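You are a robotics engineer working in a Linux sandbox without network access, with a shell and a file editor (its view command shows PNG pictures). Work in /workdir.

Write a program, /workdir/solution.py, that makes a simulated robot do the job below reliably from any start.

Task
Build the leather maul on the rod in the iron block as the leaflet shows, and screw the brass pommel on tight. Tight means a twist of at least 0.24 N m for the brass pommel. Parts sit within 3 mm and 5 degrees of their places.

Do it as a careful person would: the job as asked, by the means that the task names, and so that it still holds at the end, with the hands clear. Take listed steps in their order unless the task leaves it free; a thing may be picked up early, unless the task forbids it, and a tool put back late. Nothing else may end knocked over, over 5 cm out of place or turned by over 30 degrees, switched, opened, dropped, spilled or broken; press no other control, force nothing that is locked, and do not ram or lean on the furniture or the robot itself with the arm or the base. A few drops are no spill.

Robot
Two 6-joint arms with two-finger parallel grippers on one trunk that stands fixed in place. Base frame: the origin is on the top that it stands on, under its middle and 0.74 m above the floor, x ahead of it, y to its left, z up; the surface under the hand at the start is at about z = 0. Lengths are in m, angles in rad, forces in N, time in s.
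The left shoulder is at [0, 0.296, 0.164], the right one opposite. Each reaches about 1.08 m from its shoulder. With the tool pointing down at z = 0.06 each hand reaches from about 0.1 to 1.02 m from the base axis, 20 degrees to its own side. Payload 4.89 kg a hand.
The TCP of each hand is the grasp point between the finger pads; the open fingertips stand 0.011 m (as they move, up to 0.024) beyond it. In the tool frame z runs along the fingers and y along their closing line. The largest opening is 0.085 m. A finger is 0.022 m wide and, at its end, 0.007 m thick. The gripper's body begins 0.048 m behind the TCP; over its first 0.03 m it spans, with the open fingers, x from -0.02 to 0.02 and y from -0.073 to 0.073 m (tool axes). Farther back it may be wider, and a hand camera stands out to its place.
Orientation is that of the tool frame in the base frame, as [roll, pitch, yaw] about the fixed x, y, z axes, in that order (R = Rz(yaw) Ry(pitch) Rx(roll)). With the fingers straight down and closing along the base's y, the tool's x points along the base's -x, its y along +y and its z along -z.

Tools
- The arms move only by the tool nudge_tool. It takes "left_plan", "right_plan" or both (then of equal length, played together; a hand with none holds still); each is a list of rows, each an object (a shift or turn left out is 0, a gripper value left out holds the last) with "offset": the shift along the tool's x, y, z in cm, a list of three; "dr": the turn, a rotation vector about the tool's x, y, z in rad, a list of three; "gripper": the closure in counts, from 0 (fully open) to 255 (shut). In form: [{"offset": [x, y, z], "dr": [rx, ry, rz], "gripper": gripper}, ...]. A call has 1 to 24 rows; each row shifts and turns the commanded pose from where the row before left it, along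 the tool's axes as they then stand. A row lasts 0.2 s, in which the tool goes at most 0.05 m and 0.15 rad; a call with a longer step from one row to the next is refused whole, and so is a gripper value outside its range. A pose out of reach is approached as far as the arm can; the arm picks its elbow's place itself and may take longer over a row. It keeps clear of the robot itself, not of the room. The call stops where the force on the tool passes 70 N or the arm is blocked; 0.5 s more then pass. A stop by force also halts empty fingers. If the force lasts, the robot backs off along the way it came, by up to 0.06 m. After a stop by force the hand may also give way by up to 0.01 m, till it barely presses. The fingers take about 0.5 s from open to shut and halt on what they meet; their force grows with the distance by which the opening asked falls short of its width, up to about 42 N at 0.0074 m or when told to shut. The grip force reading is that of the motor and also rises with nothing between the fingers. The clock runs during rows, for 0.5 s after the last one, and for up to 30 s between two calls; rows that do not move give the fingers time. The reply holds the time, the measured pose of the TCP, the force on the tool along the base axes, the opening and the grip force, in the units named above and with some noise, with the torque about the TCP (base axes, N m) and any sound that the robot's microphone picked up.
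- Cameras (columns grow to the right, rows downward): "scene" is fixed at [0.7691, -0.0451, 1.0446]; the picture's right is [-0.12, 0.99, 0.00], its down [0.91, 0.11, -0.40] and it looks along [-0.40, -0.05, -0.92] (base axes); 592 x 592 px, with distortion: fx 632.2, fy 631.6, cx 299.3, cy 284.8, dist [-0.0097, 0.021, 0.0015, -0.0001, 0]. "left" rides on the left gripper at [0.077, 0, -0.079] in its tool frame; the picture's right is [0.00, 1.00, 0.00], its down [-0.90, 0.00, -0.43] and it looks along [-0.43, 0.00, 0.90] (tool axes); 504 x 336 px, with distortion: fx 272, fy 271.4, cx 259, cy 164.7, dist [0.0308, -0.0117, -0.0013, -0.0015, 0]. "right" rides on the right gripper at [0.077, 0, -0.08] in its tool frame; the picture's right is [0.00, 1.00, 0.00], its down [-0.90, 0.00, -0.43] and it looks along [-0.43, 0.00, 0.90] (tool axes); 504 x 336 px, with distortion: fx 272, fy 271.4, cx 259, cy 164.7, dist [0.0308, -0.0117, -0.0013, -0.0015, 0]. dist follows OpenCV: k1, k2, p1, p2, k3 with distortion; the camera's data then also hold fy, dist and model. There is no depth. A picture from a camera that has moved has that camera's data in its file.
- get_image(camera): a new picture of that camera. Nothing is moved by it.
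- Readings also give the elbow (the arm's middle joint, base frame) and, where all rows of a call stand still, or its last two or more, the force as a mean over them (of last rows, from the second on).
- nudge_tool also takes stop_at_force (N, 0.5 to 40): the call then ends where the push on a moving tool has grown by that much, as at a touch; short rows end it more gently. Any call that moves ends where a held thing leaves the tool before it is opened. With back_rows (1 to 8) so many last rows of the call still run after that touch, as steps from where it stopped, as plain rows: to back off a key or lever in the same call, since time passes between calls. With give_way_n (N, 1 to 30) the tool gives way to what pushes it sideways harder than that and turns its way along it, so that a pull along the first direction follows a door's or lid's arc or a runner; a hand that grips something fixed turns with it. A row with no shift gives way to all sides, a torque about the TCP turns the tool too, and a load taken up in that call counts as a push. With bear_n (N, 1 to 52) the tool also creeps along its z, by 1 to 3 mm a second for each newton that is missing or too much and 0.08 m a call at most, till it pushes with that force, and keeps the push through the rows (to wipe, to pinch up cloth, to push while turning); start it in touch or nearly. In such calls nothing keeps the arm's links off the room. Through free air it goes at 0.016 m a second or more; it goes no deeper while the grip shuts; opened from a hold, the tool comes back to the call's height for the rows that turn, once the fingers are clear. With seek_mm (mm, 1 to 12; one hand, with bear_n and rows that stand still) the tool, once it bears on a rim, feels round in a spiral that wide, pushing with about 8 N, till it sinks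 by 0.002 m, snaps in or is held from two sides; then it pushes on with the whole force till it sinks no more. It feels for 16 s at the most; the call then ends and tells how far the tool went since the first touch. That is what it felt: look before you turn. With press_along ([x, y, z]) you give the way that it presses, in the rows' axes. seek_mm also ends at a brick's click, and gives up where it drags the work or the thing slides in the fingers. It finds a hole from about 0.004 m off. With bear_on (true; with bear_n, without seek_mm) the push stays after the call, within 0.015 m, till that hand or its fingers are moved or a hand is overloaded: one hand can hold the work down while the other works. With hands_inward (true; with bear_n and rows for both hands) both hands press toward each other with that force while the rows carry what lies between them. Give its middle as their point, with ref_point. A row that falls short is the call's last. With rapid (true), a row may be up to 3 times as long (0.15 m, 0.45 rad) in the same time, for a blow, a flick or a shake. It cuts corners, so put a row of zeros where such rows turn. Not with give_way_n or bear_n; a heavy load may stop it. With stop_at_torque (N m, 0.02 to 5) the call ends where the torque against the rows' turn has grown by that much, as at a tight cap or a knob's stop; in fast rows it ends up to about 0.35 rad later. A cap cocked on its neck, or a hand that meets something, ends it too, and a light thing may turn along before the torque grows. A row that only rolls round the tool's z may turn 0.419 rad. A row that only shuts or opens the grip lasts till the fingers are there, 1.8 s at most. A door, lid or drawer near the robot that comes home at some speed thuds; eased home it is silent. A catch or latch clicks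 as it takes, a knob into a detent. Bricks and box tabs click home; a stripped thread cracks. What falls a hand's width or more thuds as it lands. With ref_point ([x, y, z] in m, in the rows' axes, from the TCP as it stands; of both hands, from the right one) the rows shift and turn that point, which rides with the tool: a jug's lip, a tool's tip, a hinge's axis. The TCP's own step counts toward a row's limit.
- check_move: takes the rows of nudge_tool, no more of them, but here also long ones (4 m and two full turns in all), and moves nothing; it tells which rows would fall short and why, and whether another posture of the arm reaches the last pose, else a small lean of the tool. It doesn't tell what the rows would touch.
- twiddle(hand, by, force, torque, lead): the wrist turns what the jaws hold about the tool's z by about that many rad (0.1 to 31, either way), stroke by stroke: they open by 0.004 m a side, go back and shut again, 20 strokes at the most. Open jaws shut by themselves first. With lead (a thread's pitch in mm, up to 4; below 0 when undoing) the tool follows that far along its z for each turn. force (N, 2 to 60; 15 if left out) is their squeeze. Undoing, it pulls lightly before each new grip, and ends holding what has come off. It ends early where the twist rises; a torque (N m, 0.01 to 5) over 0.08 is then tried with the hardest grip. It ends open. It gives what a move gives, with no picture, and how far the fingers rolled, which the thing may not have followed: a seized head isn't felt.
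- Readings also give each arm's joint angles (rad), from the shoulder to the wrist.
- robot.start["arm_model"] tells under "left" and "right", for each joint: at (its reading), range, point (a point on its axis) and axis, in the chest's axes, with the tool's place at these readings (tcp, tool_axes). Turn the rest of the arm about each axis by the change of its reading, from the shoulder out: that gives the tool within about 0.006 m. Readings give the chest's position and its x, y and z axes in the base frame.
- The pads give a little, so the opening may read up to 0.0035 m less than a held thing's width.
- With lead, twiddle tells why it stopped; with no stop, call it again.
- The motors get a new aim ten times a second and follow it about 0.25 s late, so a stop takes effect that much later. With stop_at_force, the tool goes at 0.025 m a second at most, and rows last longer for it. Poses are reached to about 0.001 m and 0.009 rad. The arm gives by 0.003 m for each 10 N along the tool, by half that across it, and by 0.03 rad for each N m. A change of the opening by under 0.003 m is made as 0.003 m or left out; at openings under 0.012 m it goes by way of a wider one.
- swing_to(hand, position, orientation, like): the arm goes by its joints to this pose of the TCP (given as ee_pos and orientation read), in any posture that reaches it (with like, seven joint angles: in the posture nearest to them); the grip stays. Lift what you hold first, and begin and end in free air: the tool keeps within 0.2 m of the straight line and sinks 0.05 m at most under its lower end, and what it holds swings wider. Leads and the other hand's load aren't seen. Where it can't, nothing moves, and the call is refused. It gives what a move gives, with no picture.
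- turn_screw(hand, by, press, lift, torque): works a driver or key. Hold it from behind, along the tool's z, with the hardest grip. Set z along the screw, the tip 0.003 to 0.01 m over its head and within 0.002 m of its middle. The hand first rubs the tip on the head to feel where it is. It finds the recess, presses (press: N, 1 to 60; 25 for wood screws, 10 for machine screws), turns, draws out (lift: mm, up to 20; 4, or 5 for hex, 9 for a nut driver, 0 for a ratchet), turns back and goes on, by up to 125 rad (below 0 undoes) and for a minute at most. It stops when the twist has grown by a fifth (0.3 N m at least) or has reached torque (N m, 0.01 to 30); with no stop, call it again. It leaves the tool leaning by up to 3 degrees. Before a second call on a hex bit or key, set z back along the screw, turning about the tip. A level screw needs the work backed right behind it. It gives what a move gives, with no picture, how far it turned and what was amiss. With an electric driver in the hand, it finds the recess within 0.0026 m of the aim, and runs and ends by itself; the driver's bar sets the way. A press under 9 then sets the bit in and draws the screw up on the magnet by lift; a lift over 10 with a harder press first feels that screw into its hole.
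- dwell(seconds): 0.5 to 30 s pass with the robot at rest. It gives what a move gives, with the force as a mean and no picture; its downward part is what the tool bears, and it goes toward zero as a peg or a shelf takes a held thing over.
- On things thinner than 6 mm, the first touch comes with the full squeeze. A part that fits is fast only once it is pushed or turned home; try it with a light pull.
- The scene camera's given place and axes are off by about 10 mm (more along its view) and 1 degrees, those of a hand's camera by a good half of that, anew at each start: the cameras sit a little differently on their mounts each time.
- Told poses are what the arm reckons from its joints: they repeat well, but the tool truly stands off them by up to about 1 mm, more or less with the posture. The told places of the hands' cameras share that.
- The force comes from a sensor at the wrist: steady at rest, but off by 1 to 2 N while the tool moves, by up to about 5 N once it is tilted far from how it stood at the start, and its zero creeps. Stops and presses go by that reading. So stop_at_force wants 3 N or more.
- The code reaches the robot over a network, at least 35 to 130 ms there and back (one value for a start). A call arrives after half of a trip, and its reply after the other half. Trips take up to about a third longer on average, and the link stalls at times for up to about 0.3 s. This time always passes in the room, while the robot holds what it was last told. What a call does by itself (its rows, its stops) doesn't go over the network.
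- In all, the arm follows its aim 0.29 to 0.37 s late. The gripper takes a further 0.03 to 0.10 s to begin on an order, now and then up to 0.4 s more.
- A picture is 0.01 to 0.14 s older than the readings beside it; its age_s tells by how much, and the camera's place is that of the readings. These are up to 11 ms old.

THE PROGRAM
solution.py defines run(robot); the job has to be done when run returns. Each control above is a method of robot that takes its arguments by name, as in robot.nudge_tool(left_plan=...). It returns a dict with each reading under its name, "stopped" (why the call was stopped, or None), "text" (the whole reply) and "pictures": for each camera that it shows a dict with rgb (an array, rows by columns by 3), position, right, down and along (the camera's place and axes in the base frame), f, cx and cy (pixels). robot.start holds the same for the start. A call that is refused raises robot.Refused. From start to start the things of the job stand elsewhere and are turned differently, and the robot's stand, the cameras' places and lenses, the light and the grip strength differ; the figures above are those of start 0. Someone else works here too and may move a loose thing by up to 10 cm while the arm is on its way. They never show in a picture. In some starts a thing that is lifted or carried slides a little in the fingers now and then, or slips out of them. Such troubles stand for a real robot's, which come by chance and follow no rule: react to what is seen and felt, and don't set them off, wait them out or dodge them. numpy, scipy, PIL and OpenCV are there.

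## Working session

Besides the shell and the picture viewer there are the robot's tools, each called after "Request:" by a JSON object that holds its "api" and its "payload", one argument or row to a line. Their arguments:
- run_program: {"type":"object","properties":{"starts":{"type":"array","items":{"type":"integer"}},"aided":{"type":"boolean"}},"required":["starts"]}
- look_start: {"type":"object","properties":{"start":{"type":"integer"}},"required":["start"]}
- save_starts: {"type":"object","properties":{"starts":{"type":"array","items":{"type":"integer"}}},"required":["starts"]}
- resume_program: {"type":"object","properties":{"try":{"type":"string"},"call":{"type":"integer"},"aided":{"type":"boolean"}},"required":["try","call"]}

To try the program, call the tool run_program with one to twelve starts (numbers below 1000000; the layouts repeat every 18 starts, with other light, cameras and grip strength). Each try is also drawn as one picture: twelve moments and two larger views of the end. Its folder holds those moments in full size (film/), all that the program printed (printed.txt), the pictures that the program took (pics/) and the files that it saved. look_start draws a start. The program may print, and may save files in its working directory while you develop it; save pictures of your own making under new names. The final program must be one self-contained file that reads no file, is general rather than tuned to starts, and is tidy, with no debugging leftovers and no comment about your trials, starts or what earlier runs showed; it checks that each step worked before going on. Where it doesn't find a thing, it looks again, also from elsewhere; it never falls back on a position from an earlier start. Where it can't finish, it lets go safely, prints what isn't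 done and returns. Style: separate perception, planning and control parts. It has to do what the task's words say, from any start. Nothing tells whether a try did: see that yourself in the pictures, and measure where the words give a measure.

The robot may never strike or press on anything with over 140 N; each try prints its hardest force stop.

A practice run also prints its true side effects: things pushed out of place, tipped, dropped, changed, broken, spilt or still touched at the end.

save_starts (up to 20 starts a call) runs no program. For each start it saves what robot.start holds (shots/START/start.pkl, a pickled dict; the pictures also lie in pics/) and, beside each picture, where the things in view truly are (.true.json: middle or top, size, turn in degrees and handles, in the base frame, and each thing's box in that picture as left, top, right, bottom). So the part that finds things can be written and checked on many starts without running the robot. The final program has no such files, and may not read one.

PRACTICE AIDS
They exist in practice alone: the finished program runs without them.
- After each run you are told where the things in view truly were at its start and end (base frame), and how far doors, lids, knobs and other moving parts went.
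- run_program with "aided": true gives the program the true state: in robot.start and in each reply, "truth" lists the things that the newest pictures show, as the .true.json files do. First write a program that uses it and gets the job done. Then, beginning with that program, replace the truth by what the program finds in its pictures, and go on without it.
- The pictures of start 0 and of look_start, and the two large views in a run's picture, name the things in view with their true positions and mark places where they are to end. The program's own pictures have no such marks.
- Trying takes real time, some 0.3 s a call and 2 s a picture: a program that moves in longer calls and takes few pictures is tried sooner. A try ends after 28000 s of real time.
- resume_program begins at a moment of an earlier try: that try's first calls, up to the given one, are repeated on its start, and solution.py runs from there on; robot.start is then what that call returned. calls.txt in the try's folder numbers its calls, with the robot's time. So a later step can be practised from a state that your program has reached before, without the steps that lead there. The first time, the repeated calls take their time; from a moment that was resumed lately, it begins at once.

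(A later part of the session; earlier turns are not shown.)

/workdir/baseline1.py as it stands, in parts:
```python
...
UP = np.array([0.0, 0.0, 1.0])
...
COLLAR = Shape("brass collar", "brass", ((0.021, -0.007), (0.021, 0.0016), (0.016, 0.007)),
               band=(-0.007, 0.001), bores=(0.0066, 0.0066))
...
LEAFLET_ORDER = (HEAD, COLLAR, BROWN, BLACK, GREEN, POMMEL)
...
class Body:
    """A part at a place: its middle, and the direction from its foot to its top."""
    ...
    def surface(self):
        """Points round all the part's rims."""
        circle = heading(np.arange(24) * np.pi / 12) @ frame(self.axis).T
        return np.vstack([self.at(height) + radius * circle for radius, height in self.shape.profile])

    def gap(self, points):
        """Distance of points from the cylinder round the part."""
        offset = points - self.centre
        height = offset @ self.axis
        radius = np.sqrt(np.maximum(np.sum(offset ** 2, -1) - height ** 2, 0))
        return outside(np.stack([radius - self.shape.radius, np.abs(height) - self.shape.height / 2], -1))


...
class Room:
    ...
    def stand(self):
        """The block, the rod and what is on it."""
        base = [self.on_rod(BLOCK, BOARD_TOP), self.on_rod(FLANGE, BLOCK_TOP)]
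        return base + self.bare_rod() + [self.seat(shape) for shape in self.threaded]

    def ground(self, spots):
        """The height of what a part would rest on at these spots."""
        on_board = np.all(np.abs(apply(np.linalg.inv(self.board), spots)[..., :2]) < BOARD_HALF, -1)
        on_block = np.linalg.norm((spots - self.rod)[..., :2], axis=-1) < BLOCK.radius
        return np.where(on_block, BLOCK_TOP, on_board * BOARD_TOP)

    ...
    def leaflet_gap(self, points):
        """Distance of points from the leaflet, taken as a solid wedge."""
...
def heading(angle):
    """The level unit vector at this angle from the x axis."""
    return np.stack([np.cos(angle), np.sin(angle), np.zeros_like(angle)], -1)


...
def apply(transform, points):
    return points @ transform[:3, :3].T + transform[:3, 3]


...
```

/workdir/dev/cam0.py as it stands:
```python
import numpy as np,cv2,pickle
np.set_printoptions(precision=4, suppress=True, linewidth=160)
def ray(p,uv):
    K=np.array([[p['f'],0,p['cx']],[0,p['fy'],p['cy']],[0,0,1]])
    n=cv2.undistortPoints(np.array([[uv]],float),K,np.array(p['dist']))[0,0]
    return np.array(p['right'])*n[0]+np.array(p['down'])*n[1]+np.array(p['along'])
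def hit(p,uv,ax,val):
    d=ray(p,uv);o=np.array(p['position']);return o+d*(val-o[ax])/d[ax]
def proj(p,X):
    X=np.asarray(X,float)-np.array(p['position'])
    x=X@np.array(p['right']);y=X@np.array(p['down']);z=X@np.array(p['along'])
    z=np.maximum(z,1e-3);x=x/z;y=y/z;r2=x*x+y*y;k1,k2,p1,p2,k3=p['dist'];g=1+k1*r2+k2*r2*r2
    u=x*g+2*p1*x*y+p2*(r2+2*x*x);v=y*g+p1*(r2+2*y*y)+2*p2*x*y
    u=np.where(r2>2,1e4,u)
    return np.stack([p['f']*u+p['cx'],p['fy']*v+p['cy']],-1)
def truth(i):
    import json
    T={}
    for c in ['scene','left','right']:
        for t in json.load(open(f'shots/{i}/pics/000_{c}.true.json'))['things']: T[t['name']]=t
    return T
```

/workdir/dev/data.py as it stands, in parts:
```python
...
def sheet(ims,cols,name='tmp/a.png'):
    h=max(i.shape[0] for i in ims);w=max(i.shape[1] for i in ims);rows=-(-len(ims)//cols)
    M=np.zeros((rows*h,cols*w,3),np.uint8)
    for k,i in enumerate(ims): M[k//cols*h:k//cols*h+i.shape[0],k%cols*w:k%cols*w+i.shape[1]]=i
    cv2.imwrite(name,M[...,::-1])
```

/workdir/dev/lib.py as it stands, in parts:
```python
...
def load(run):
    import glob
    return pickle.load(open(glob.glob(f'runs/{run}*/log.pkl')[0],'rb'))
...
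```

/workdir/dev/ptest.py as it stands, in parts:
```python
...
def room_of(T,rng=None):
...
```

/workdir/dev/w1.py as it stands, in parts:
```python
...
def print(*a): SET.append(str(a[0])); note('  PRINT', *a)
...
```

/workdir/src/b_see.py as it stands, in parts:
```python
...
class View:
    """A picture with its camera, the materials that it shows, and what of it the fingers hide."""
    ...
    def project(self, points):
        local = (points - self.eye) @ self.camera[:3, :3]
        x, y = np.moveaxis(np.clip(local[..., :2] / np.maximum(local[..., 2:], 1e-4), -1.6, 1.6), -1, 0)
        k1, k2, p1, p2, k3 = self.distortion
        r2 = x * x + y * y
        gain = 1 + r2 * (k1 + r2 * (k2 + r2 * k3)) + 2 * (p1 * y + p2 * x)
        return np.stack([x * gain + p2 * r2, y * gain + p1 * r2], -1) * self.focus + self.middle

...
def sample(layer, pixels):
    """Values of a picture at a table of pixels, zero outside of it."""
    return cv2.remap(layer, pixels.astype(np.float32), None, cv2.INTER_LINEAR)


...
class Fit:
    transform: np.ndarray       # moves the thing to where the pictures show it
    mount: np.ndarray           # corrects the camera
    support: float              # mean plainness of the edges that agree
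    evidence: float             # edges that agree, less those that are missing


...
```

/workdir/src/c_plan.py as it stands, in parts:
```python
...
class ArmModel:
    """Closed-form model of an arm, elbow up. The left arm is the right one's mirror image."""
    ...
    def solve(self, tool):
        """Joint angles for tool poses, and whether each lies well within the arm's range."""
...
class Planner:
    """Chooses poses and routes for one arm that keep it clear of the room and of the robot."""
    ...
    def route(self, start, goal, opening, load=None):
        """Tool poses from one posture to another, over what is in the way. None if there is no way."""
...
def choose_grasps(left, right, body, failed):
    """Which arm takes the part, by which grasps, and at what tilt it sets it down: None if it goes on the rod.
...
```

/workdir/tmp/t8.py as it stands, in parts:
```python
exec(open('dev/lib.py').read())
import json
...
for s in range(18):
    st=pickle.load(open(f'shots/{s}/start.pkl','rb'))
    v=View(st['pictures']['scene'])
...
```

Request:
{"api": "run_program", "payload": {
  "starts": [24,26,29,31,32,33,34,35],
  "aided": true
}}

```text
start 24: the program ran to its end; ended at 562 s after 246 calls; force stops 0; side effects: none; picture: runs/016_start24/film.png
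truly, at the start (base frame, m): maul head middle [0.476, -0.259, 0.044], turned -146.0 degrees; brass collar middle [0.31, -0.027, 0.016], turned 59.0 degrees; brown leather grip middle [0.269, 0.066, 0.016], turned 180.0 degrees; black leather grip middle [0.653, -0.16, 0.025], turned -91.0 degrees; green leather grip middle [0.565, -0.284, 0.025], turned 129.0 degrees; brass pommel middle [0.692, -0.241, 0.013], turned -81.0 degrees; maul leaflet middle [0.196, -0.247, 0.133], turned 134.0 degrees; maul rod middle [0.435, -0.136, 0.125], turned 138.0 degrees; iron block middle [0.435, -0.136, 0.023], turned 138.0 degrees
truly, at the end (base frame, m): maul head middle [0.434, -0.136, 0.075], turned -163.0 degrees; brass collar middle [0.435, -0.136, 0.117], turned 39.0 degrees; brown leather grip middle [0.434, -0.136, 0.14], turned -170.0 degrees; black leather grip middle [0.435, -0.136, 0.172], turned -100.0 degrees; green leather grip middle [0.434, -0.136, 0.204], turned -171.0 degrees; brass pommel middle [0.435, -0.136, 0.232], turned -89.0 degrees; maul rod middle [0.435, -0.136, 0.125], turned 138.0 degrees; iron block middle [0.435, -0.136, 0.023], turned 138.0 degrees; maul leaflet middle [0.196, -0.247, 0.133], turned 134.0 degrees; maul board middle [0.441, -0.128, 0.005], turned 138.0 degrees
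tight True calls 246 t 561.9 cpu 49 {'LOST': 1}

start 26: the program ran to its end; ended at 536 s after 247 calls; force stops 0; side effects: none; picture: runs/016_start26/film.png
truly, at the start (base frame, m): maul head middle [0.511, -0.34, 0.044], turned 41.0 degrees; brass collar middle [0.318, 0.037, 0.016], turned 118.0 degrees; brown leather grip middle [0.235, 0.013, 0.016], turned 174.0 degrees; black leather grip middle [0.663, -0.197, 0.025], turned 82.0 degrees; green leather grip middle [0.406, 0.002, 0.025], turned -158.0 degrees; brass pommel middle [0.654, -0.09, 0.013], turned 51.0 degrees; maul leaflet middle [0.212, -0.267, 0.133], turned 130.0 degrees; maul rod middle [0.439, -0.143, 0.125], turned 139.0 degrees; iron block middle [0.439, -0.143, 0.023], turned 139.0 degrees; maul board middle [0.446, -0.135, 0.005], turned 139.0 degrees
truly, at the end (base frame, m): maul head middle [0.439, -0.143, 0.075], turned -7.0 degrees; brass collar middle [0.439, -0.143, 0.117], turned 126.0 degrees; brown leather grip middle [0.439, -0.143, 0.14], turned -156.0 degrees; black leather grip middle [0.439, -0.143, 0.172], turned 85.0 degrees; green leather grip middle [0.439, -0.143, 0.204], turned -166.0 degrees; brass pommel middle [0.439, -0.143, 0.232], turned 23.0 degrees; iron block middle [0.439, -0.143, 0.023], turned 139.0 degrees; maul leaflet middle [0.212, -0.267, 0.133], turned 130.0 degrees; maul board middle [0.446, -0.136, 0.005], turned 139.0 degrees
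tight True calls 247 t 535.6 cpu 48 {'fingers did not get brass collar': 1}

start 29: the program ran to its end; ended at 581 s after 251 calls; force stops 0; side effects: none; picture: runs/016_start29/film.png
truly, at the start (base frame, m): maul head middle [0.523, -0.355, 0.044], turned -168.0 degrees; brass collar middle [0.327, -0.056, 0.016], turned -154.0 degrees; brown leather grip middle [0.292, 0.013, 0.02], turned 73.0 degrees; black leather grip middle [0.675, -0.238, 0.025], turned -6.0 degrees; green leather grip middle [0.541, 0.007, 0.015], turned -37.0 degrees; brass pommel middle [0.65, -0.121, 0.017], turned 102.0 degrees; maul rod middle [0.473, -0.159, 0.125], turned 135.0 degrees; maul leaflet middle [0.185, -0.266, 0.133], turned 130.0 degrees; iron block middle [0.473, -0.159, 0.023], turned 135.0 degrees; maul board middle [0.48, -0.151, 0.005], turned 135.0 degrees
truly, at the end (base frame, m): maul head middle [0.473, -0.158, 0.075], turned 163.0 degrees; brass collar middle [0.473, -0.159, 0.117], turned -143.0 degrees; brown leather grip middle [0.473, -0.158, 0.14], turned -69.0 degrees; black leather grip middle [0.473, -0.159, 0.172], turned -5.0 degrees; green leather grip middle [0.473, -0.158, 0.204], turned -165.0 degrees; brass pommel middle [0.473, -0.159, 0.232], turned 87.0 degrees; iron block middle [0.473, -0.158, 0.023], turned 135.0 degrees; maul board middle [0.48, -0.151, 0.005], turned 135.0 degrees; maul leaflet middle [0.185, -0.266, 0.133], turned 130.0 degrees
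tight True calls 251 t 581.2 cpu 47 {'LOST': 1}

start 31: the program ran to its end; ended at 1320 s after 709 calls; force stops 0; side effects: none; picture: runs/016_start31/film.png
truly, at the start (base frame, m): maul head middle [0.606, -0.327, 0.044], turned 174.0 degrees; brass collar middle [0.435, -0.035, 0.016], turned -179.0 degrees; brown leather grip middle [0.336, 0.017, 0.016], turned 45.0 degrees; black leather grip middle [0.812, -0.22, 0.016], turned -84.0 degrees; green leather grip middle [0.319, -0.162, 0.025], turned 128.0 degrees; brass pommel middle [0.647, -0.186, 0.022], turned -40.0 degrees; maul leaflet middle [0.308, -0.367, 0.133], turned 135.0 degrees; maul rod middle [0.515, -0.186, 0.125], turned 139.0 degrees; iron block middle [0.515, -0.186, 0.023], turned 139.0 degrees; maul board middle [0.522, -0.179, 0.005], turned 139.0 degrees
truly, at the end (base frame, m): maul head middle [0.516, -0.186, 0.075], turned 149.0 degrees; brass collar middle [0.516, -0.186, 0.117], turned -168.0 degrees; brown leather grip middle [0.516, -0.186, 0.14], turned -96.0 degrees; black leather grip middle [0.515, -0.186, 0.172], turned -83.0 degrees; green leather grip middle [0.066, 0.08, 0.015], turned 57.0 degrees; brass pommel middle [0.647, -0.186, 0.022], turned -40.0 degrees
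tight False calls 709 t 1320.3 cpu 181 {'LOST': 4, 'green grip is not in sight': 6, 'neither arm can take green grip': 7, 'Not done (too many setbacks). Not on rod: green grip, brass pommel. Th': 1}

start 32: the program ran to its end; ended at 472 s after 210 calls; force stops 0; side effects: none; picture: runs/016_start32/film.png
truly, at the start (base frame, m): maul head middle [0.524, -0.325, 0.044], turned 52.0 degrees; brass collar middle [0.424, -0.043, 0.016], turned 134.0 degrees; brown leather grip middle [0.335, -0.07, 0.025], turned -104.0 degrees; black leather grip middle [0.576, -0.244, 0.025], turned 54.0 degrees; green leather grip middle [0.471, -0.001, 0.025], turned 2.0 degrees; brass pommel middle [0.696, -0.328, 0.013], turned -14.0 degrees; maul rod middle [0.464, -0.165, 0.125], turned 134.0 degrees; iron block middle [0.464, -0.165, 0.023], turned 134.0 degrees; maul board middle [0.471, -0.158, 0.005], turned 134.0 degrees; maul leaflet middle [0.16, -0.243, 0.133], turned 136.0 degrees
truly, at the end (base frame, m): maul head middle [0.464, -0.165, 0.075], turned 23.0 degrees; brass collar middle [0.464, -0.165, 0.117], turned -134.0 degrees; brown leather grip middle [0.464, -0.164, 0.14], turned -95.0 degrees; black leather grip middle [0.464, -0.165, 0.172], turned 27.0 degrees; green leather grip middle [0.464, -0.165, 0.204], turned -7.0 degrees; brass pommel middle [0.464, -0.165, 0.232], turned -4.0 degrees; iron block middle [0.464, -0.165, 0.023], turned 134.0 degrees; maul board middle [0.471, -0.158, 0.005], turned 134.0 degrees; maul leaflet middle [0.161, -0.243, 0.133], turned 136.0 degrees
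tight True calls 210 t 472.5 cpu 30 {}

start 33: the program ran to its end; ended at 495 s after 209 calls; force stops 0; side effects: none; picture: runs/016_start33/film.png
truly, at the start (base frame, m): maul head middle [0.506, -0.336, 0.044], turned -20.0 degrees; brass collar middle [0.368, -0.064, 0.016], turned 102.0 degrees; brown leather grip middle [0.327, 0.051, 0.025], turned -135.0 degrees; black leather grip middle [0.508, -0.215, 0.025], turned -65.0 degrees; green leather grip middle [0.519, -0.09, 0.025], turned 112.0 degrees; brass pommel middle [0.592, -0.221, 0.022], turned -88.0 degrees; maul leaflet middle [0.186, -0.251, 0.133], turned 134.0 degrees; maul rod middle [0.421, -0.156, 0.125], turned 131.0 degrees; iron block middle [0.421, -0.156, 0.023], turned 131.0 degrees; maul board middle [0.428, -0.149, 0.005], turned 131.0 degrees
truly, at the end (base frame, m): maul head middle [0.42, -0.156, 0.075], turned -60.0 degrees; brass collar middle [0.42, -0.156, 0.117], turned 91.0 degrees; brown leather grip middle [0.421, -0.156, 0.14], turned -135.0 degrees; black leather grip middle [0.421, -0.156, 0.172], turned -74.0 degrees; green leather grip middle [0.421, -0.156, 0.204], turned 123.0 degrees; brass pommel middle [0.421, -0.156, 0.232], turned -107.0 degrees; maul rod middle [0.421, -0.156, 0.125], turned 132.0 degrees; iron block middle [0.421, -0.156, 0.023], turned 131.0 degrees; maul leaflet middle [0.186, -0.251, 0.133], turned 134.0 degrees; maul board middle [0.428, -0.15, 0.005], turned 131.0 degrees
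tight True calls 209 t 494.6 cpu 31 {}

start 34: the program ran to its end; ended at 471 s after 207 calls; force stops 0; side effects: none; picture: runs/016_start34/film.png
truly, at the start (base frame, m): maul head middle [0.451, -0.302, 0.044], turned 109.0 degrees; brass collar middle [0.354, 0.074, 0.016], turned 117.0 degrees; brown leather grip middle [0.414, -0.001, 0.025], turned -113.0 degrees; black leather grip middle [0.615, -0.149, 0.025], turned -11.0 degrees; green leather grip middle [0.573, -0.097, 0.025], turned 80.0 degrees; brass pommel middle [0.625, -0.238, 0.022], turned 56.0 degrees; maul rod middle [0.448, -0.122, 0.125], turned 130.0 degrees; maul leaflet middle [0.168, -0.268, 0.133], turned 127.0 degrees; iron block middle [0.448, -0.122, 0.023], turned 130.0 degrees; maul board middle [0.456, -0.116, 0.005], turned 130.0 degrees
truly, at the end (base frame, m): maul head middle [0.448, -0.122, 0.075], turned 91.0 degrees; brass collar middle [0.448, -0.122, 0.117], turned -174.0 degrees; brown leather grip middle [0.448, -0.122, 0.14], turned -114.0 degrees; black leather grip middle [0.448, -0.122, 0.172], turned -12.0 degrees; green leather grip middle [0.448, -0.122, 0.204], turned 70.0 degrees; brass pommel middle [0.448, -0.122, 0.232], turned 53.0 degrees; iron block middle [0.448, -0.122, 0.023], turned 130.0 degrees; maul board middle [0.456, -0.116, 0.005], turned 130.0 degrees; maul leaflet middle [0.168, -0.268, 0.133], turned 127.0 degrees
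tight True calls 207 t 471.1 cpu 32 {}

start 35: the program ran to its end; ended at 468 s after 208 calls; force stops 0; side effects: none; picture: runs/016_start35/film.png
truly, at the start (base frame, m): maul head middle [0.475, -0.337, 0.044], turned 70.0 degrees; brass collar middle [0.439, -0.056, 0.016], turned 54.0 degrees; brown leather grip middle [0.284, -0.005, 0.02], turned 21.0 degrees; black leather grip middle [0.672, -0.34, 0.016], turned -56.0 degrees; green leather grip middle [0.428, 0.033, 0.025], turned -119.0 degrees; brass pommel middle [0.687, -0.218, 0.022], turned 149.0 degrees; maul rod middle [0.466, -0.173, 0.125], turned 133.0 degrees; maul leaflet middle [0.169, -0.246, 0.133], turned 134.0 degrees; iron block middle [0.466, -0.173, 0.023], turned 133.0 degrees; maul board middle [0.473, -0.167, 0.005], turned 133.0 degrees
truly, at the end (base frame, m): maul head middle [0.466, -0.174, 0.075], turned 81.0 degrees; brass collar middle [0.466, -0.173, 0.117], turned 64.0 degrees; brown leather grip middle [0.466, -0.173, 0.14], turned 55.0 degrees; black leather grip middle [0.466, -0.173, 0.172], turned -37.0 degrees; green leather grip middle [0.466, -0.173, 0.204], turned -140.0 degrees; brass pommel middle [0.466, -0.174, 0.232], turned 116.0 degrees; maul rod middle [0.466, -0.174, 0.125], turned 134.0 degrees; iron block middle [0.466, -0.174, 0.023], turned 133.0 degrees; maul board middle [0.473, -0.167, 0.005], turned 133.0 degrees; maul leaflet middle [0.169, -0.246, 0.133], turned 134.0 degrees
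tight True calls 208 t 468.1 cpu 30 {}
```

```bash
cd /workdir && grep -v -E "FORCE|SHOWS True|ENTERED|check_seat|locate|enter|pick" runs/016_start31/detail.txt | cut -c1-260 | head -70; grep -B8 -A3 "did not get" runs/016_start26/detail.txt | cut -c1-220
```

```text
#0 t0 put_on left maul head
#3 t4 survey left
  SURVEY rod err [0.1 0.5] mount [2.  7.7 0.8] [('maul', 1.0), ('collar', 1.0), ('brown', 2.0), ('black', 1.0), ('green', 1.0), ('pommel', 1.0)]
  AT maul head [ 606.1 -327.1   44.1] err [ 0.1 -0.1  0.1] tilt 0 0
  CHOICE ('left', None, 48, 'cost 1.1 lean 40') 0.2s
#41 t79 thread left
    #43 nudge_tool stopped in row 7 (left hand): the held thing left the tool ['heard: thud'] p [ 558.1 -280.6  317.9] F [0.1, -0.9, 0.3] w 0.0
  PRINT Setback: stopped in row 7 (left hand): the held thing left the tool; the commanded pose is now the measured one
#43 t81 get_clear left
#44 t82 put_on left maul head
#44 t82 survey left
  SURVEY rod err [0.3 0.5] mount [1.9 7.9 0.6] [('maul', 0.0), ('collar', 1.0), ('brown', 1.0), ('black', 1.0), ('green', 1.0), ('pommel', 1.0)]
  AT maul head [ 482.6 -340.    28.3] err [-0.4  0.   0.3] tilt 90 90
  CHOICE ('left', None, 23, 'cost 2.8 lean 50') 0.1s
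#84 t168 thread left
  HELD maul head slid (tool) [-0.4  0.1  1.3] lean 50 true tilt 1
#101 t206 put_on left brass collar
  AT brass collar [435.3 -34.3  15.9] err [ 0.3  0.7 -0.1] tilt 0 0
  CHOICE ('left', None, 236, 'cost 1.3 lean 40') 0.4s
    #114 nudge_tool stopped in row 5 (left hand): the held thing left the tool [] p [432.5 -29.3  98.4] F [-0.4, -0.6, -1.3] w 0.0
  PRINT Setback: stopped in row 5 (left hand): the held thing left the tool; the commanded pose is now the measured one
#114 t225 get_clear left
#115 t226 put_on left brass collar
#115 t226 survey left
  SURVEY rod err [0.5 0.6] mount [2.1 7.8 0.5] [('collar', 1.0), ('brown', 2.0), ('black', 1.0), ('green', 1.0), ('pommel', 1.0)]
  AT brass collar [436.1 -34.   15.9] err [ 0.1 -0.  -0.1] tilt 0 0
  CHOICE ('left', None, 236, 'cost 1.3 lean 40') 0.4s
#154 t300 thread left
  HELD brass collar slid (tool) [-0.4  0.2 -0.3] lean 40 true tilt 0
#169 t327 put_on left brown grip
  AT brown grip [336.   17.6  16.5] err [0.  0.6 0.5] tilt 0 0
  CHOICE ('left', None, 282, 'cost 0.9 lean 40') 0.4s
#183 t349 thread left
    #185 nudge_tool stopped in row 4 (left hand): the held thing left the tool [] p [348.2  12.2 190.3] F [0.2, 0.0, -0.1] w 0.0
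  PRINT Setback: stopped in row 4 (left hand): the held thing left the tool; the commanded pose is now the measured one
#185 t350 get_clear left
#186 t352 put_on left brown grip
#186 t352 survey left
  SURVEY rod err [0.4 0.4] mount [1.3 7.7 1. ] [('brown', 4.0), ('black', 1.0), ('green', 1.0), ('pommel', 0.0)]
  AT brown grip [293.1  20.5  16.5] err [ 3.1 -1.5  0.5] tilt 0 178
  CHOICE ('left', None, 246, 'cost 0.9 lean 40') 0.4s
#225 t424 thread left
  HELD brown grip slid (tool) [ 0.5 -0.1  1.9] lean 40 true tilt 179
#241 t456 put_on left black grip
  AT black grip [ 811.4 -219.8   15.7] err [-0.6  0.2 -0.3] tilt 0 0
  CHOICE ('left', None, 86, 'cost 0.9 lean 40') 0.2s
#256 t482 thread left
  HELD black grip slid (tool) [-0.7  0.3  0.2] lean 40 true tilt 0
#270 t506 put_on left green grip
  AT green grip [ 319.4 -161.4   24.8] err [ 0.4  0.6 -0.2] tilt 0 0
  CHOICE ('left', None, 350, 'cost 1.1 lean 40') 0.4s
#283 t525 thread left
    #285 nudge_tool stopped in row 8 (left hand): the held thing left the tool ['heard: thud'] p [ 404.5 -172.6  273.3] F [-0.3, -0.4, -1.0] w 0.0
  PRINT Setback: stopped in row 8 (left hand): the held thing left the tool; the commanded pose is now the measured one
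#285 t527 get_clear left
#286 t529 put_on left green grip
#286 t529 survey left
  SURVEY rod err [0.5 0.5] mount [1.7 7.7 1.1] [('pommel', 1.0)]
  PRINT Setback: the green grip is not in sight
#315 t580 get_clear left
#316 t582 put_on left green grip
#316 t582 survey left
  SURVEY rod err [0.4 0.5] mount [2.  7.8 1.1] [('pommel', 1.0)]
  PRINT Setback: the green grip is not in sight
#346 t636 get_clear left
#347 t637 put_on left green grip
#347 t637 survey left
  SURVEY rod err [0.4 0.5] mount [1.1 7.6 0.9] [('green', 2.0), ('pommel', 1.0)]
  AT green grip [66.3 80.9 15.5] err [0.3 0.9 0.5] tilt 90 90
  CHOICE None 0.7s
#54 t108 check_seat left maul head
  SHOWS True check_seat maul head col 0.90 sup 0.63 aside 0.7 true off [ 0.3  0.3 -0. ]
#57 t110 put_on left brass collar
#57 t110 locate left brass collar
  AT brass collar [317.6  37.1  16. ] err [-0.4  0.1 -0. ] tilt 0 0
  CHOICE ('left', None, 186, 'cost 1.7 lean 40') 0.4s
#63 t120 pick left
  SHOWS True pick brass collar col 0.86 sup 0.59 aside 0.1 true off [ 0.4 -0.1  0. ]
  PRINT Setback: the fingers did not get the brass collar
#70 t131 get_clear left
#71 t133 put_on left brass collar
#71 t133 survey left
```

View /workdir/runs/016_start31/film.png

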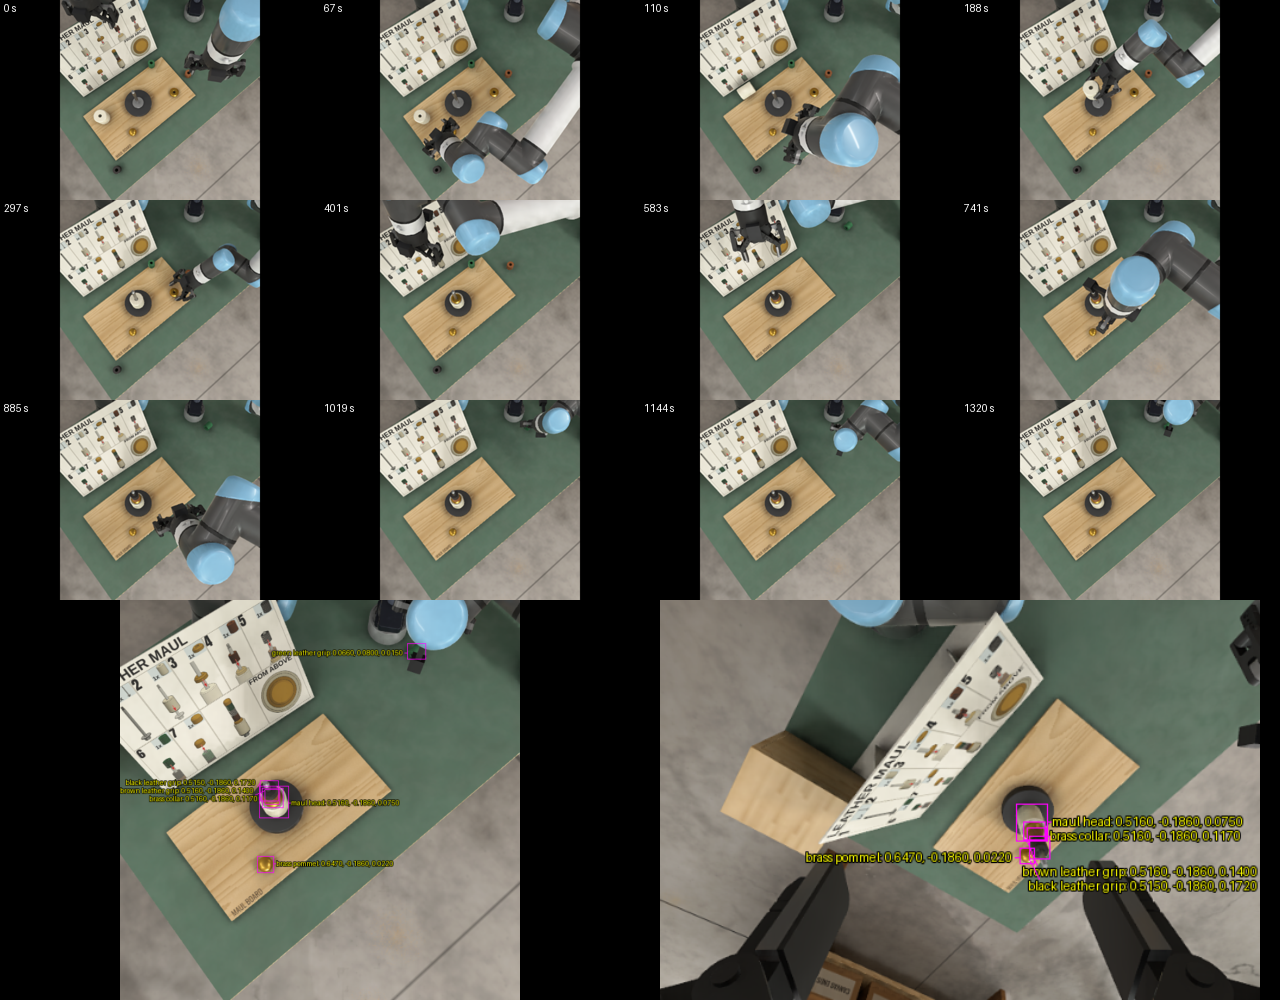

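```bash
cd /workdir && cat > dev/drops.py <<'E'
import glob,re,sys
import numpy as np
for f in sorted(glob.glob('runs/*/detail.txt')):
    if len(sys.argv)>1 and f[5:8]<sys.argv[1]: continue
    L=open(f).read().split('\n'); last=None
    for i,l in enumerate(L):
        if l.startswith('  AT'): last=l
        if ('left the tool' in l and 'nudge_tool' in l) or 'FORCED' in l:
            p=np.array(re.search(r'p \[([^\]]*)\]',l).group(1).split(),float)
            nxt=next((x for x in L[i:] if x.startswith('  AT')),None)
            g=lambda s:np.array(re.search(r'\[([^\]]*)\]',s).group(1).split(),float)
            if nxt is None or last is None: print(f[5:-11],p,'never found');continue
            q=g(nxt); print(f[5:-11],last.split()[1:3],'lost at',p.round(),'rests',q.round(),'d %.0f'%np.linalg.norm((q-p)[:2]),nxt[nxt.rfind('tilt'):][:14])
E
python3 dev/drops.py
```

```text
010_start10 [413.6   9.1 241.7] never found
010_start10 [ 278.9 -127.   232.5] never found
011_start0 [409.6 -57.3  99.3] never found
011_start1 [369.5 -37.1  99.5] never found
011_start2 [391.9 -47.8 281.9] never found
012_start9 ['brass', 'pommel'] lost at [ 706. -253.  100.] rests [ 709. -258.   22.] d 6 tilt 0 0
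016_start24 ['maul', 'head'] lost at [ 480. -259.  124.] rests [ 474. -264.   46.] d 8 tilt 1 0
016_start29 ['brass', 'collar'] lost at [327. -62.  98.] rests [326. -56.  16.] d 6 tilt 0 0
016_start31 ['maul', 'head'] lost at [ 558. -281.  318.] rests [ 483. -340.   28.] d 96 tilt 90 90
016_start31 ['brass', 'collar'] lost at [432. -29.  98.] rests [436. -34.  16.] d 6 tilt 0 0
016_start31 ['brown', 'grip'] lost at [348.  12. 190.] rests [293.  20.  16.] d 56 tilt 0 178
016_start31 ['green', 'grip'] lost at [ 404. -173.  273.] rests [66. 81. 16.] d 423 tilt 90 90
```

```bash
cd /workdir && cat dev/ptest.py | head -40; nproc; cat > tmp/t9.py <<'E'
exec(open('dev/lib.py').read())
import json
ims=[]
for s in (0,3,7,11,12,13,14,16):
    st=pickle.load(open(f'shots/{s}/start.pkl','rb'))
    xs=np.arange(-0.4,1.1,0.0035);ys=np.arange(-0.8,0.7,0.0035)
    P=np.stack(np.meshgrid(xs,ys,[0.0],indexing='ij'),-1)[:,:,0]
    out=np.zeros(P.shape,np.uint8)
    for c in ('right','left','scene'):
        v=View(st['pictures'][c]); px=v.project(P); im=sample(st['pictures'][c]['rgb'],px); m=sample(v.clear,px)>0.99
        out[m]=im[m]
    for y in (-0.296,0,0.296): cv2.circle(out,(int((y+0.8)/0.0035),int(0.4/0.0035)),20,(255,0,0),1)
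    cv2.putText(out,str(s),(5,20),0,0.7,(255,0,0),2)
    ims.append(out)
sheet(ims,4)
E
python3 tmp/t9.py
```

```text
import sys,time,pickle;sys.path.insert(0,'dev')
exec(open('src/a_base.py').read()+open('src/c_plan.py').read())
from cam0 import truth
names=['maul head','brass collar','brown leather grip','black leather grip','green leather grip','brass pommel']
def room_of(T,rng=None):
    b=T.get('iron block') or T['maul rod'];a=np.radians(b['yaw']);rod=np.array([*b['centre'][:2],0]);R=rotation(a*UP)
    l=T.get('maul leaflet')
    if l: L=rotation(np.radians(l['yaw'])*UP);o=np.array([*l['centre'][:2],0])-0.0945*L[:,1]
    else: L=R;o=rod+R@[.1,.16,0]
    room=Room(rod,pose(R,rod-0.0105*R[:,1]),pose(L,o))
    for n,s in zip(names,LEAFLET_ORDER):
        if n not in T: continue
        t=T[n];c=np.array(t['centre']);ax=UP
        if t['tilt']>80: ax=heading(np.array(np.radians(t['yaw']) if rng is None else rng.uniform(0,6.3)))
        elif t['tilt']>5:
            loc=R.T@(c-room.board[:3,3]);k=np.argmax(np.abs(loc[:2])-BOARD_HALF);d=R[:,k]*np.sign(loc[k]);ax=unit(UP+np.tan(np.radians(t['tilt']))*d)
        room.loose[s]=Body(s,c,ax)
    return room
if __name__=='__main__':
  for i in range(18):
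    st=pickle.load(open(f'shots/{i}/start.pkl','rb'));room=room_of(truth(i));P=Planner(ArmModel(st,'left'),room);out=[];t0=time.time()
    q=np.array(st['left_joint angles'])[ArmModel.JOINTS]
    for s in LEAFLET_ORDER:
        if s not in room.loose: continue
        b=room.loose[s];r='none'
        for th in ([0] if s is POMMEL else [40,50,60,70,-60,-70,-80]):
            g=P.grasps(b,np.radians(th),q)
            if not g: continue
            held=b.moved(np.linalg.inv(g[0].end));m=P.threadings(held,q)
            if not m: r='nothread';continue
            q1=P.model.solve(g[0].start)[0];q2=P.model.solve(m[0].start)[0]
            r1=P.route(q,q1,g[0].opening);del room.loose[s];r2=P.route(q1,q2,2*s.radius,held)
            az=lambda T:round(np.degrees(np.arctan2(-T[0,1],T[1,1])))
            r=f'{th} c{g[0].cost:.1f} az{az(g[0].end)} az{az(m[0].end)} {r1 is not None and len(r1)} {r2 is not None and len(r2)}';q=q2;break
        room.loose.pop(s,None);room.threaded.append(s);out.append(r)
    print(i,' | '.join(out),round(time.time()-t0,1))
2
```

View /workdir/tmp/a.png

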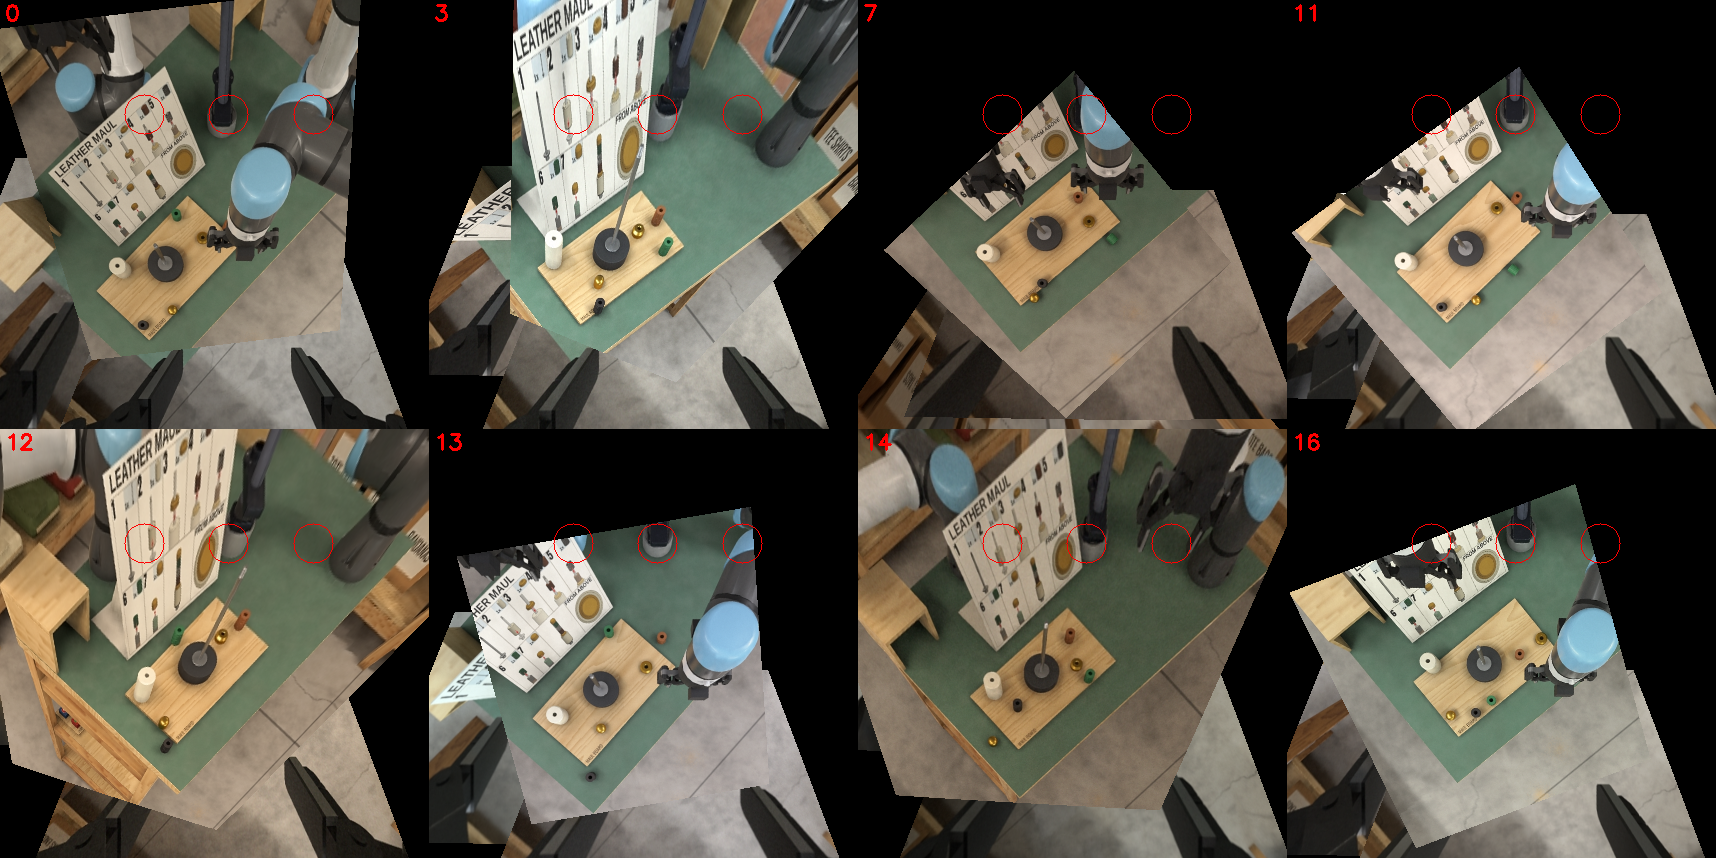

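```bash
cd /workdir && cat > dev/cover.py <<'E'
exec(open('dev/lib.py').read())
from cam0 import truth
from types import SimpleNamespace as NS
import multiprocessing as mp
def setup(i):
    st=pickle.load(open(f'shots/{i}/start.pkl','rb'));room=room_of(truth(i));arms=[]
    for side in('left','right'):
        m=ArmModel(st,side);arms.append(NS(side=side,model=m,planner=Planner(m,room),joints=np.array(st[f'{side}_joint angles'])[ArmModel.JOINTS]))
    return room,arms
def sample_body(room,rng,s,sig):
    while True:
        p=rng.normal(0,1,2)*sig*rng.choice([1,1,2.2])
        if not(-0.38<p[0]<0.8 and -0.23<p[1]<0.45): continue
        c=apply(room.board,np.array([*p,0]));kind=rng.choice(['up','side','side','inv'])
        if s is COLLAR and kind=='side': kind=rng.choice(['up','inv'])
        ax={'up':UP,'inv':UP if s.reversible else -UP,'side':heading(np.array(rng.uniform(0,6.3)))}[kind]
        b=Body(s,c,ax);sf=b.surface();b.centre=c+UP*(room.ground(c[None])[0]-sf[:,2].min());sf=b.surface()
        if (sf[:,2]-room.ground(sf)).min()<-1e-4 or room.leaflet_gap(sf).min()<0: continue
        if min(o.gap(sf).min() for o in room.stand()+[v for k,v in room.loose.items() if k is not s])<-1e-4: continue
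        if np.linalg.norm(sf[:,:2],axis=1).min()<0.05 or np.linalg.norm(np.abs(sf[:,:2])-[.08,.43],axis=1).min()<0.08: continue
        l=apply(np.linalg.inv(room.leaflet),c)
        if abs(l[0])<0.21 and l[1]>0: continue
        return b,kind
def one(k):
    rng=np.random.default_rng(k);i=[0,1,2,3,4,5,6,8,10,13,15,16][k%12];room,arms=setup(i);n=rng.integers(6);s=LEAFLET_ORDER[n]
    for x in LEAFLET_ORDER[:n]: room.loose.pop(x,None);room.threaded.append(x)
    b,kind=sample_body(room,rng,s,0.11);room.loose[s]=b
    r=choose_grasps(*arms,b,[])
    ok=r is not None and any(r[0].planner.route(r[0].joints,r[0].model.solve(g.start)[0],0.085) is not None for g in r[1][:12])
    return dict(k=k,i=i,s=s.name,kind=str(kind),p=b.centre,l=apply(np.linalg.inv(room.leaflet),b.centre),rod=np.linalg.norm((b.centre-room.rod)[:2]),res=r and (r[0].side,r[2] and round(r[2],1),ok))
if __name__=='__main__':
    t=time.time();R=mp.Pool(2).map(one,range(int(sys.argv[1])));pickle.dump(R,open('tmp/cover.pkl','wb'))
    from collections import Counter
    print(Counter(r['res'] for r in R),time.time()-t)
    for r in sorted(R,key=lambda r:r['rod']):
        if not r['res'] or not r['res'][2]: print(r['k'],r['i'],r['s'],r['kind'],r['p'].round(2),'leaf',r['l'][:2].round(3),'rod %.3f'%r['rod'],r['res'] or '')
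E
OMP_NUM_THREADS=1 python3 dev/cover.py 400; python3 -c "
import pickle
for i in (0,3,12):
  st=pickle.load(open(f'shots/{i}/start.pkl','rb'));print(st['arm_model']['left']['point'][0],st['arm_model']['right']['point'][0],st['arm_model']['left']['range'])"
```

```text
Counter({('left', None, True): 303, ('left', 1.6, True): 48, None: 47, ('left', 0.0, True): 1, ('left', None, False): 1}) 64.81070446968079
343 8 maul head side [ 0.43 -0.11  0.06] leaf [-0.019 -0.177] rod 0.036 
193 1 black grip side [ 0.47 -0.18  0.05] leaf [-0.032 -0.166] rod 0.044 
171 3 green grip side [ 0.43 -0.2   0.05] leaf [-0.061 -0.122] rod 0.044 
87 3 black grip side [ 0.45 -0.22  0.05] leaf [-0.084 -0.123] rod 0.045 
258 6 black grip side [ 0.47 -0.1   0.05] leaf [-0.087 -0.201] rod 0.047 
56 10 brown grip side [ 0.36 -0.16  0.05] leaf [-0.016 -0.113] rod 0.051 
99 3 brass pommel inv [ 0.51 -0.22  0.05] leaf [-0.121 -0.171] rod 0.051 
259 8 brass collar up [ 0.4  -0.1   0.04] leaf [ 0.002 -0.155] rod 0.053 
13 1 brass pommel side [ 0.56 -0.22  0.05] leaf [-0.107 -0.225] rod 0.054 
90 6 black grip side [ 0.49 -0.15  0.05] leaf [-0.137 -0.181] rod 0.057 
256 4 brown grip side [ 0.56 -0.22  0.02] leaf [-0.172 -0.239] rod 0.076 
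243 3 brass pommel side [ 0.41 -0.22  0.03] leaf [-0.066 -0.087] rod 0.079 
33 13 brass pommel side [ 0.53 -0.27  0.03] leaf [-0.084 -0.13 ] rod 0.082 
61 1 brown grip side [ 0.54 -0.14  0.02] leaf [-0.024 -0.249] rod 0.083 
65 5 brass collar up [ 0.55 -0.27  0.02] leaf [-0.241 -0.139] rod 0.083 
161 5 brass pommel side [ 0.55 -0.28  0.03] leaf [-0.246 -0.129] rod 0.089 
352 4 brass collar inv [ 0.54 -0.28  0.02] leaf [-0.211 -0.186] rod 0.094 
116 10 brass collar inv [ 0.34 -0.2   0.02] leaf [-0.031 -0.068] rod 0.096 
250 15 brown grip side [ 0.54 -0.13  0.02] leaf [-0.155 -0.242] rod 0.118 
269 5 brass pommel side [ 0.44 -0.36  0.02] leaf [-0.231  0.007] rod 0.162 
169 1 brass pommel side [ 0.39 -0.33  0.02] leaf [-0.114 -0.022] rod 0.165 
50 2 green grip up [ 0.49 -0.38  0.02] leaf [-0.203 -0.017] rod 0.191 
277 1 maul head side [ 0.61 -0.38  0.04] leaf [-0.268 -0.19 ] rod 0.196 
136 4 brass pommel side [ 0.51 -0.43  0.02] leaf [-0.317 -0.077] rod 0.226 
196 4 brass collar inv [ 0.47 -0.46  0.01] leaf [-0.313 -0.022] rod 0.254 
218 2 black grip inv [ 0.57 -0.44  0.02] leaf [-0.3   -0.019] rod 0.259 
148 4 maul head up [ 0.38 -0.44  0.04] leaf [-0.252  0.039] rod 0.262 
291 3 maul head side [ 0.44 -0.48  0.03] leaf [-0.283  0.043] rod 0.298 
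48 0 maul head up [ 0.56 -0.5   0.04] leaf [-0.394  0.02 ] rod 0.316 
305 5 brass collar inv [ 0.48 -0.54  0.01] leaf [-0.378  0.103] rod 0.326 
98 2 brown grip up [ 0.65 -0.48  0.02] leaf [-0.389 -0.04 ] rod 0.326 
5 5 green grip side [ 0.77 -0.38  0.02] leaf [-0.477 -0.213] rod 0.328 
336 0 brown grip up [ 0.54 -0.52  0.02] leaf [-0.397  0.051] rod 0.338 
93 13 brass pommel side [ 0.48 -0.52  0.02] leaf [-0.234  0.08 ] rod 0.338 
124 4 brass pommel inv [ 0.57 -0.54  0.01] leaf [-0.435 -0.058] rod 0.342 
149 5 brass collar inv [ 0.49 -0.56  0.01] leaf [-0.404  0.107] rod 0.346 
26 2 brass pommel side [ 0.68 -0.5   0.02] leaf [-0.42  -0.048] rod 0.352 
325 1 maul head up [ 0.39 -0.55  0.04] leaf [-0.306  0.085] rod 0.354 
357 13 black grip side [ 0.75 -0.45  0.02] leaf [-0.374 -0.16 ] rod 0.356 
317 5 brass collar inv [ 0.36 -0.55  0.01] leaf [-0.304  0.197] rod 0.365 
4 4 green grip inv [ 0.25 -0.51  0.02] leaf [-0.234  0.191] rod 0.394 
201 13 brass collar inv [ 0.39 -0.62  0.01] leaf [-0.24   0.213] rod 0.451 
165 13 black grip up [ 0.07 -0.3   0.02] leaf [0.218 0.219] rod 0.464 
76 4 black grip inv [ 0.03 -0.07  0.02] leaf [0.255 0.118] rod 0.481 
271 8 brass pommel side [ 0.44 -0.64  0.02] leaf [-0.434  0.159] rod 0.498 
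257 5 green grip up [-0.04 -0.12  0.02] leaf [0.283 0.17 ] rod 0.536 
216 0 brass pommel up [-0.05 -0.07  0.01] leaf [0.34  0.152] rod 0.573 
203 16 brass collar up [-0.06  0.16  0.01] leaf [0.481 0.023] rod 0.585 ('left', None, False)
[0.06, 0.42, 0.0] [0.06, -0.42, 0.0] [[-2.96706, 2.96706], [-1.65806, 1.95477], [0.0, 0.0], [0.03491, 2.86234], [-1.15192, 4.76475], [-2.96706, 2.96706], [-3.05433, 3.05433]]
[0.06, 0.42, 0.0] [0.06, -0.42, 0.0] [[-2.96706, 2.96706], [-1.65806, 1.95477], [0.0, 0.0], [0.03491, 2.86234], [-1.15192, 4.76475], [-2.96706, 2.96706], [-3.05433, 3.05433]]
[0.06, 0.42, 0.0] [0.06, -0.42, 0.0] [[-2.96706, 2.96706], [-1.65806, 1.95477], [0.0, 0.0], [0.03491, 2.86234], [-1.15192, 4.76475], [-2.96706, 2.96706], [-3.05433, 3.05433]]
```

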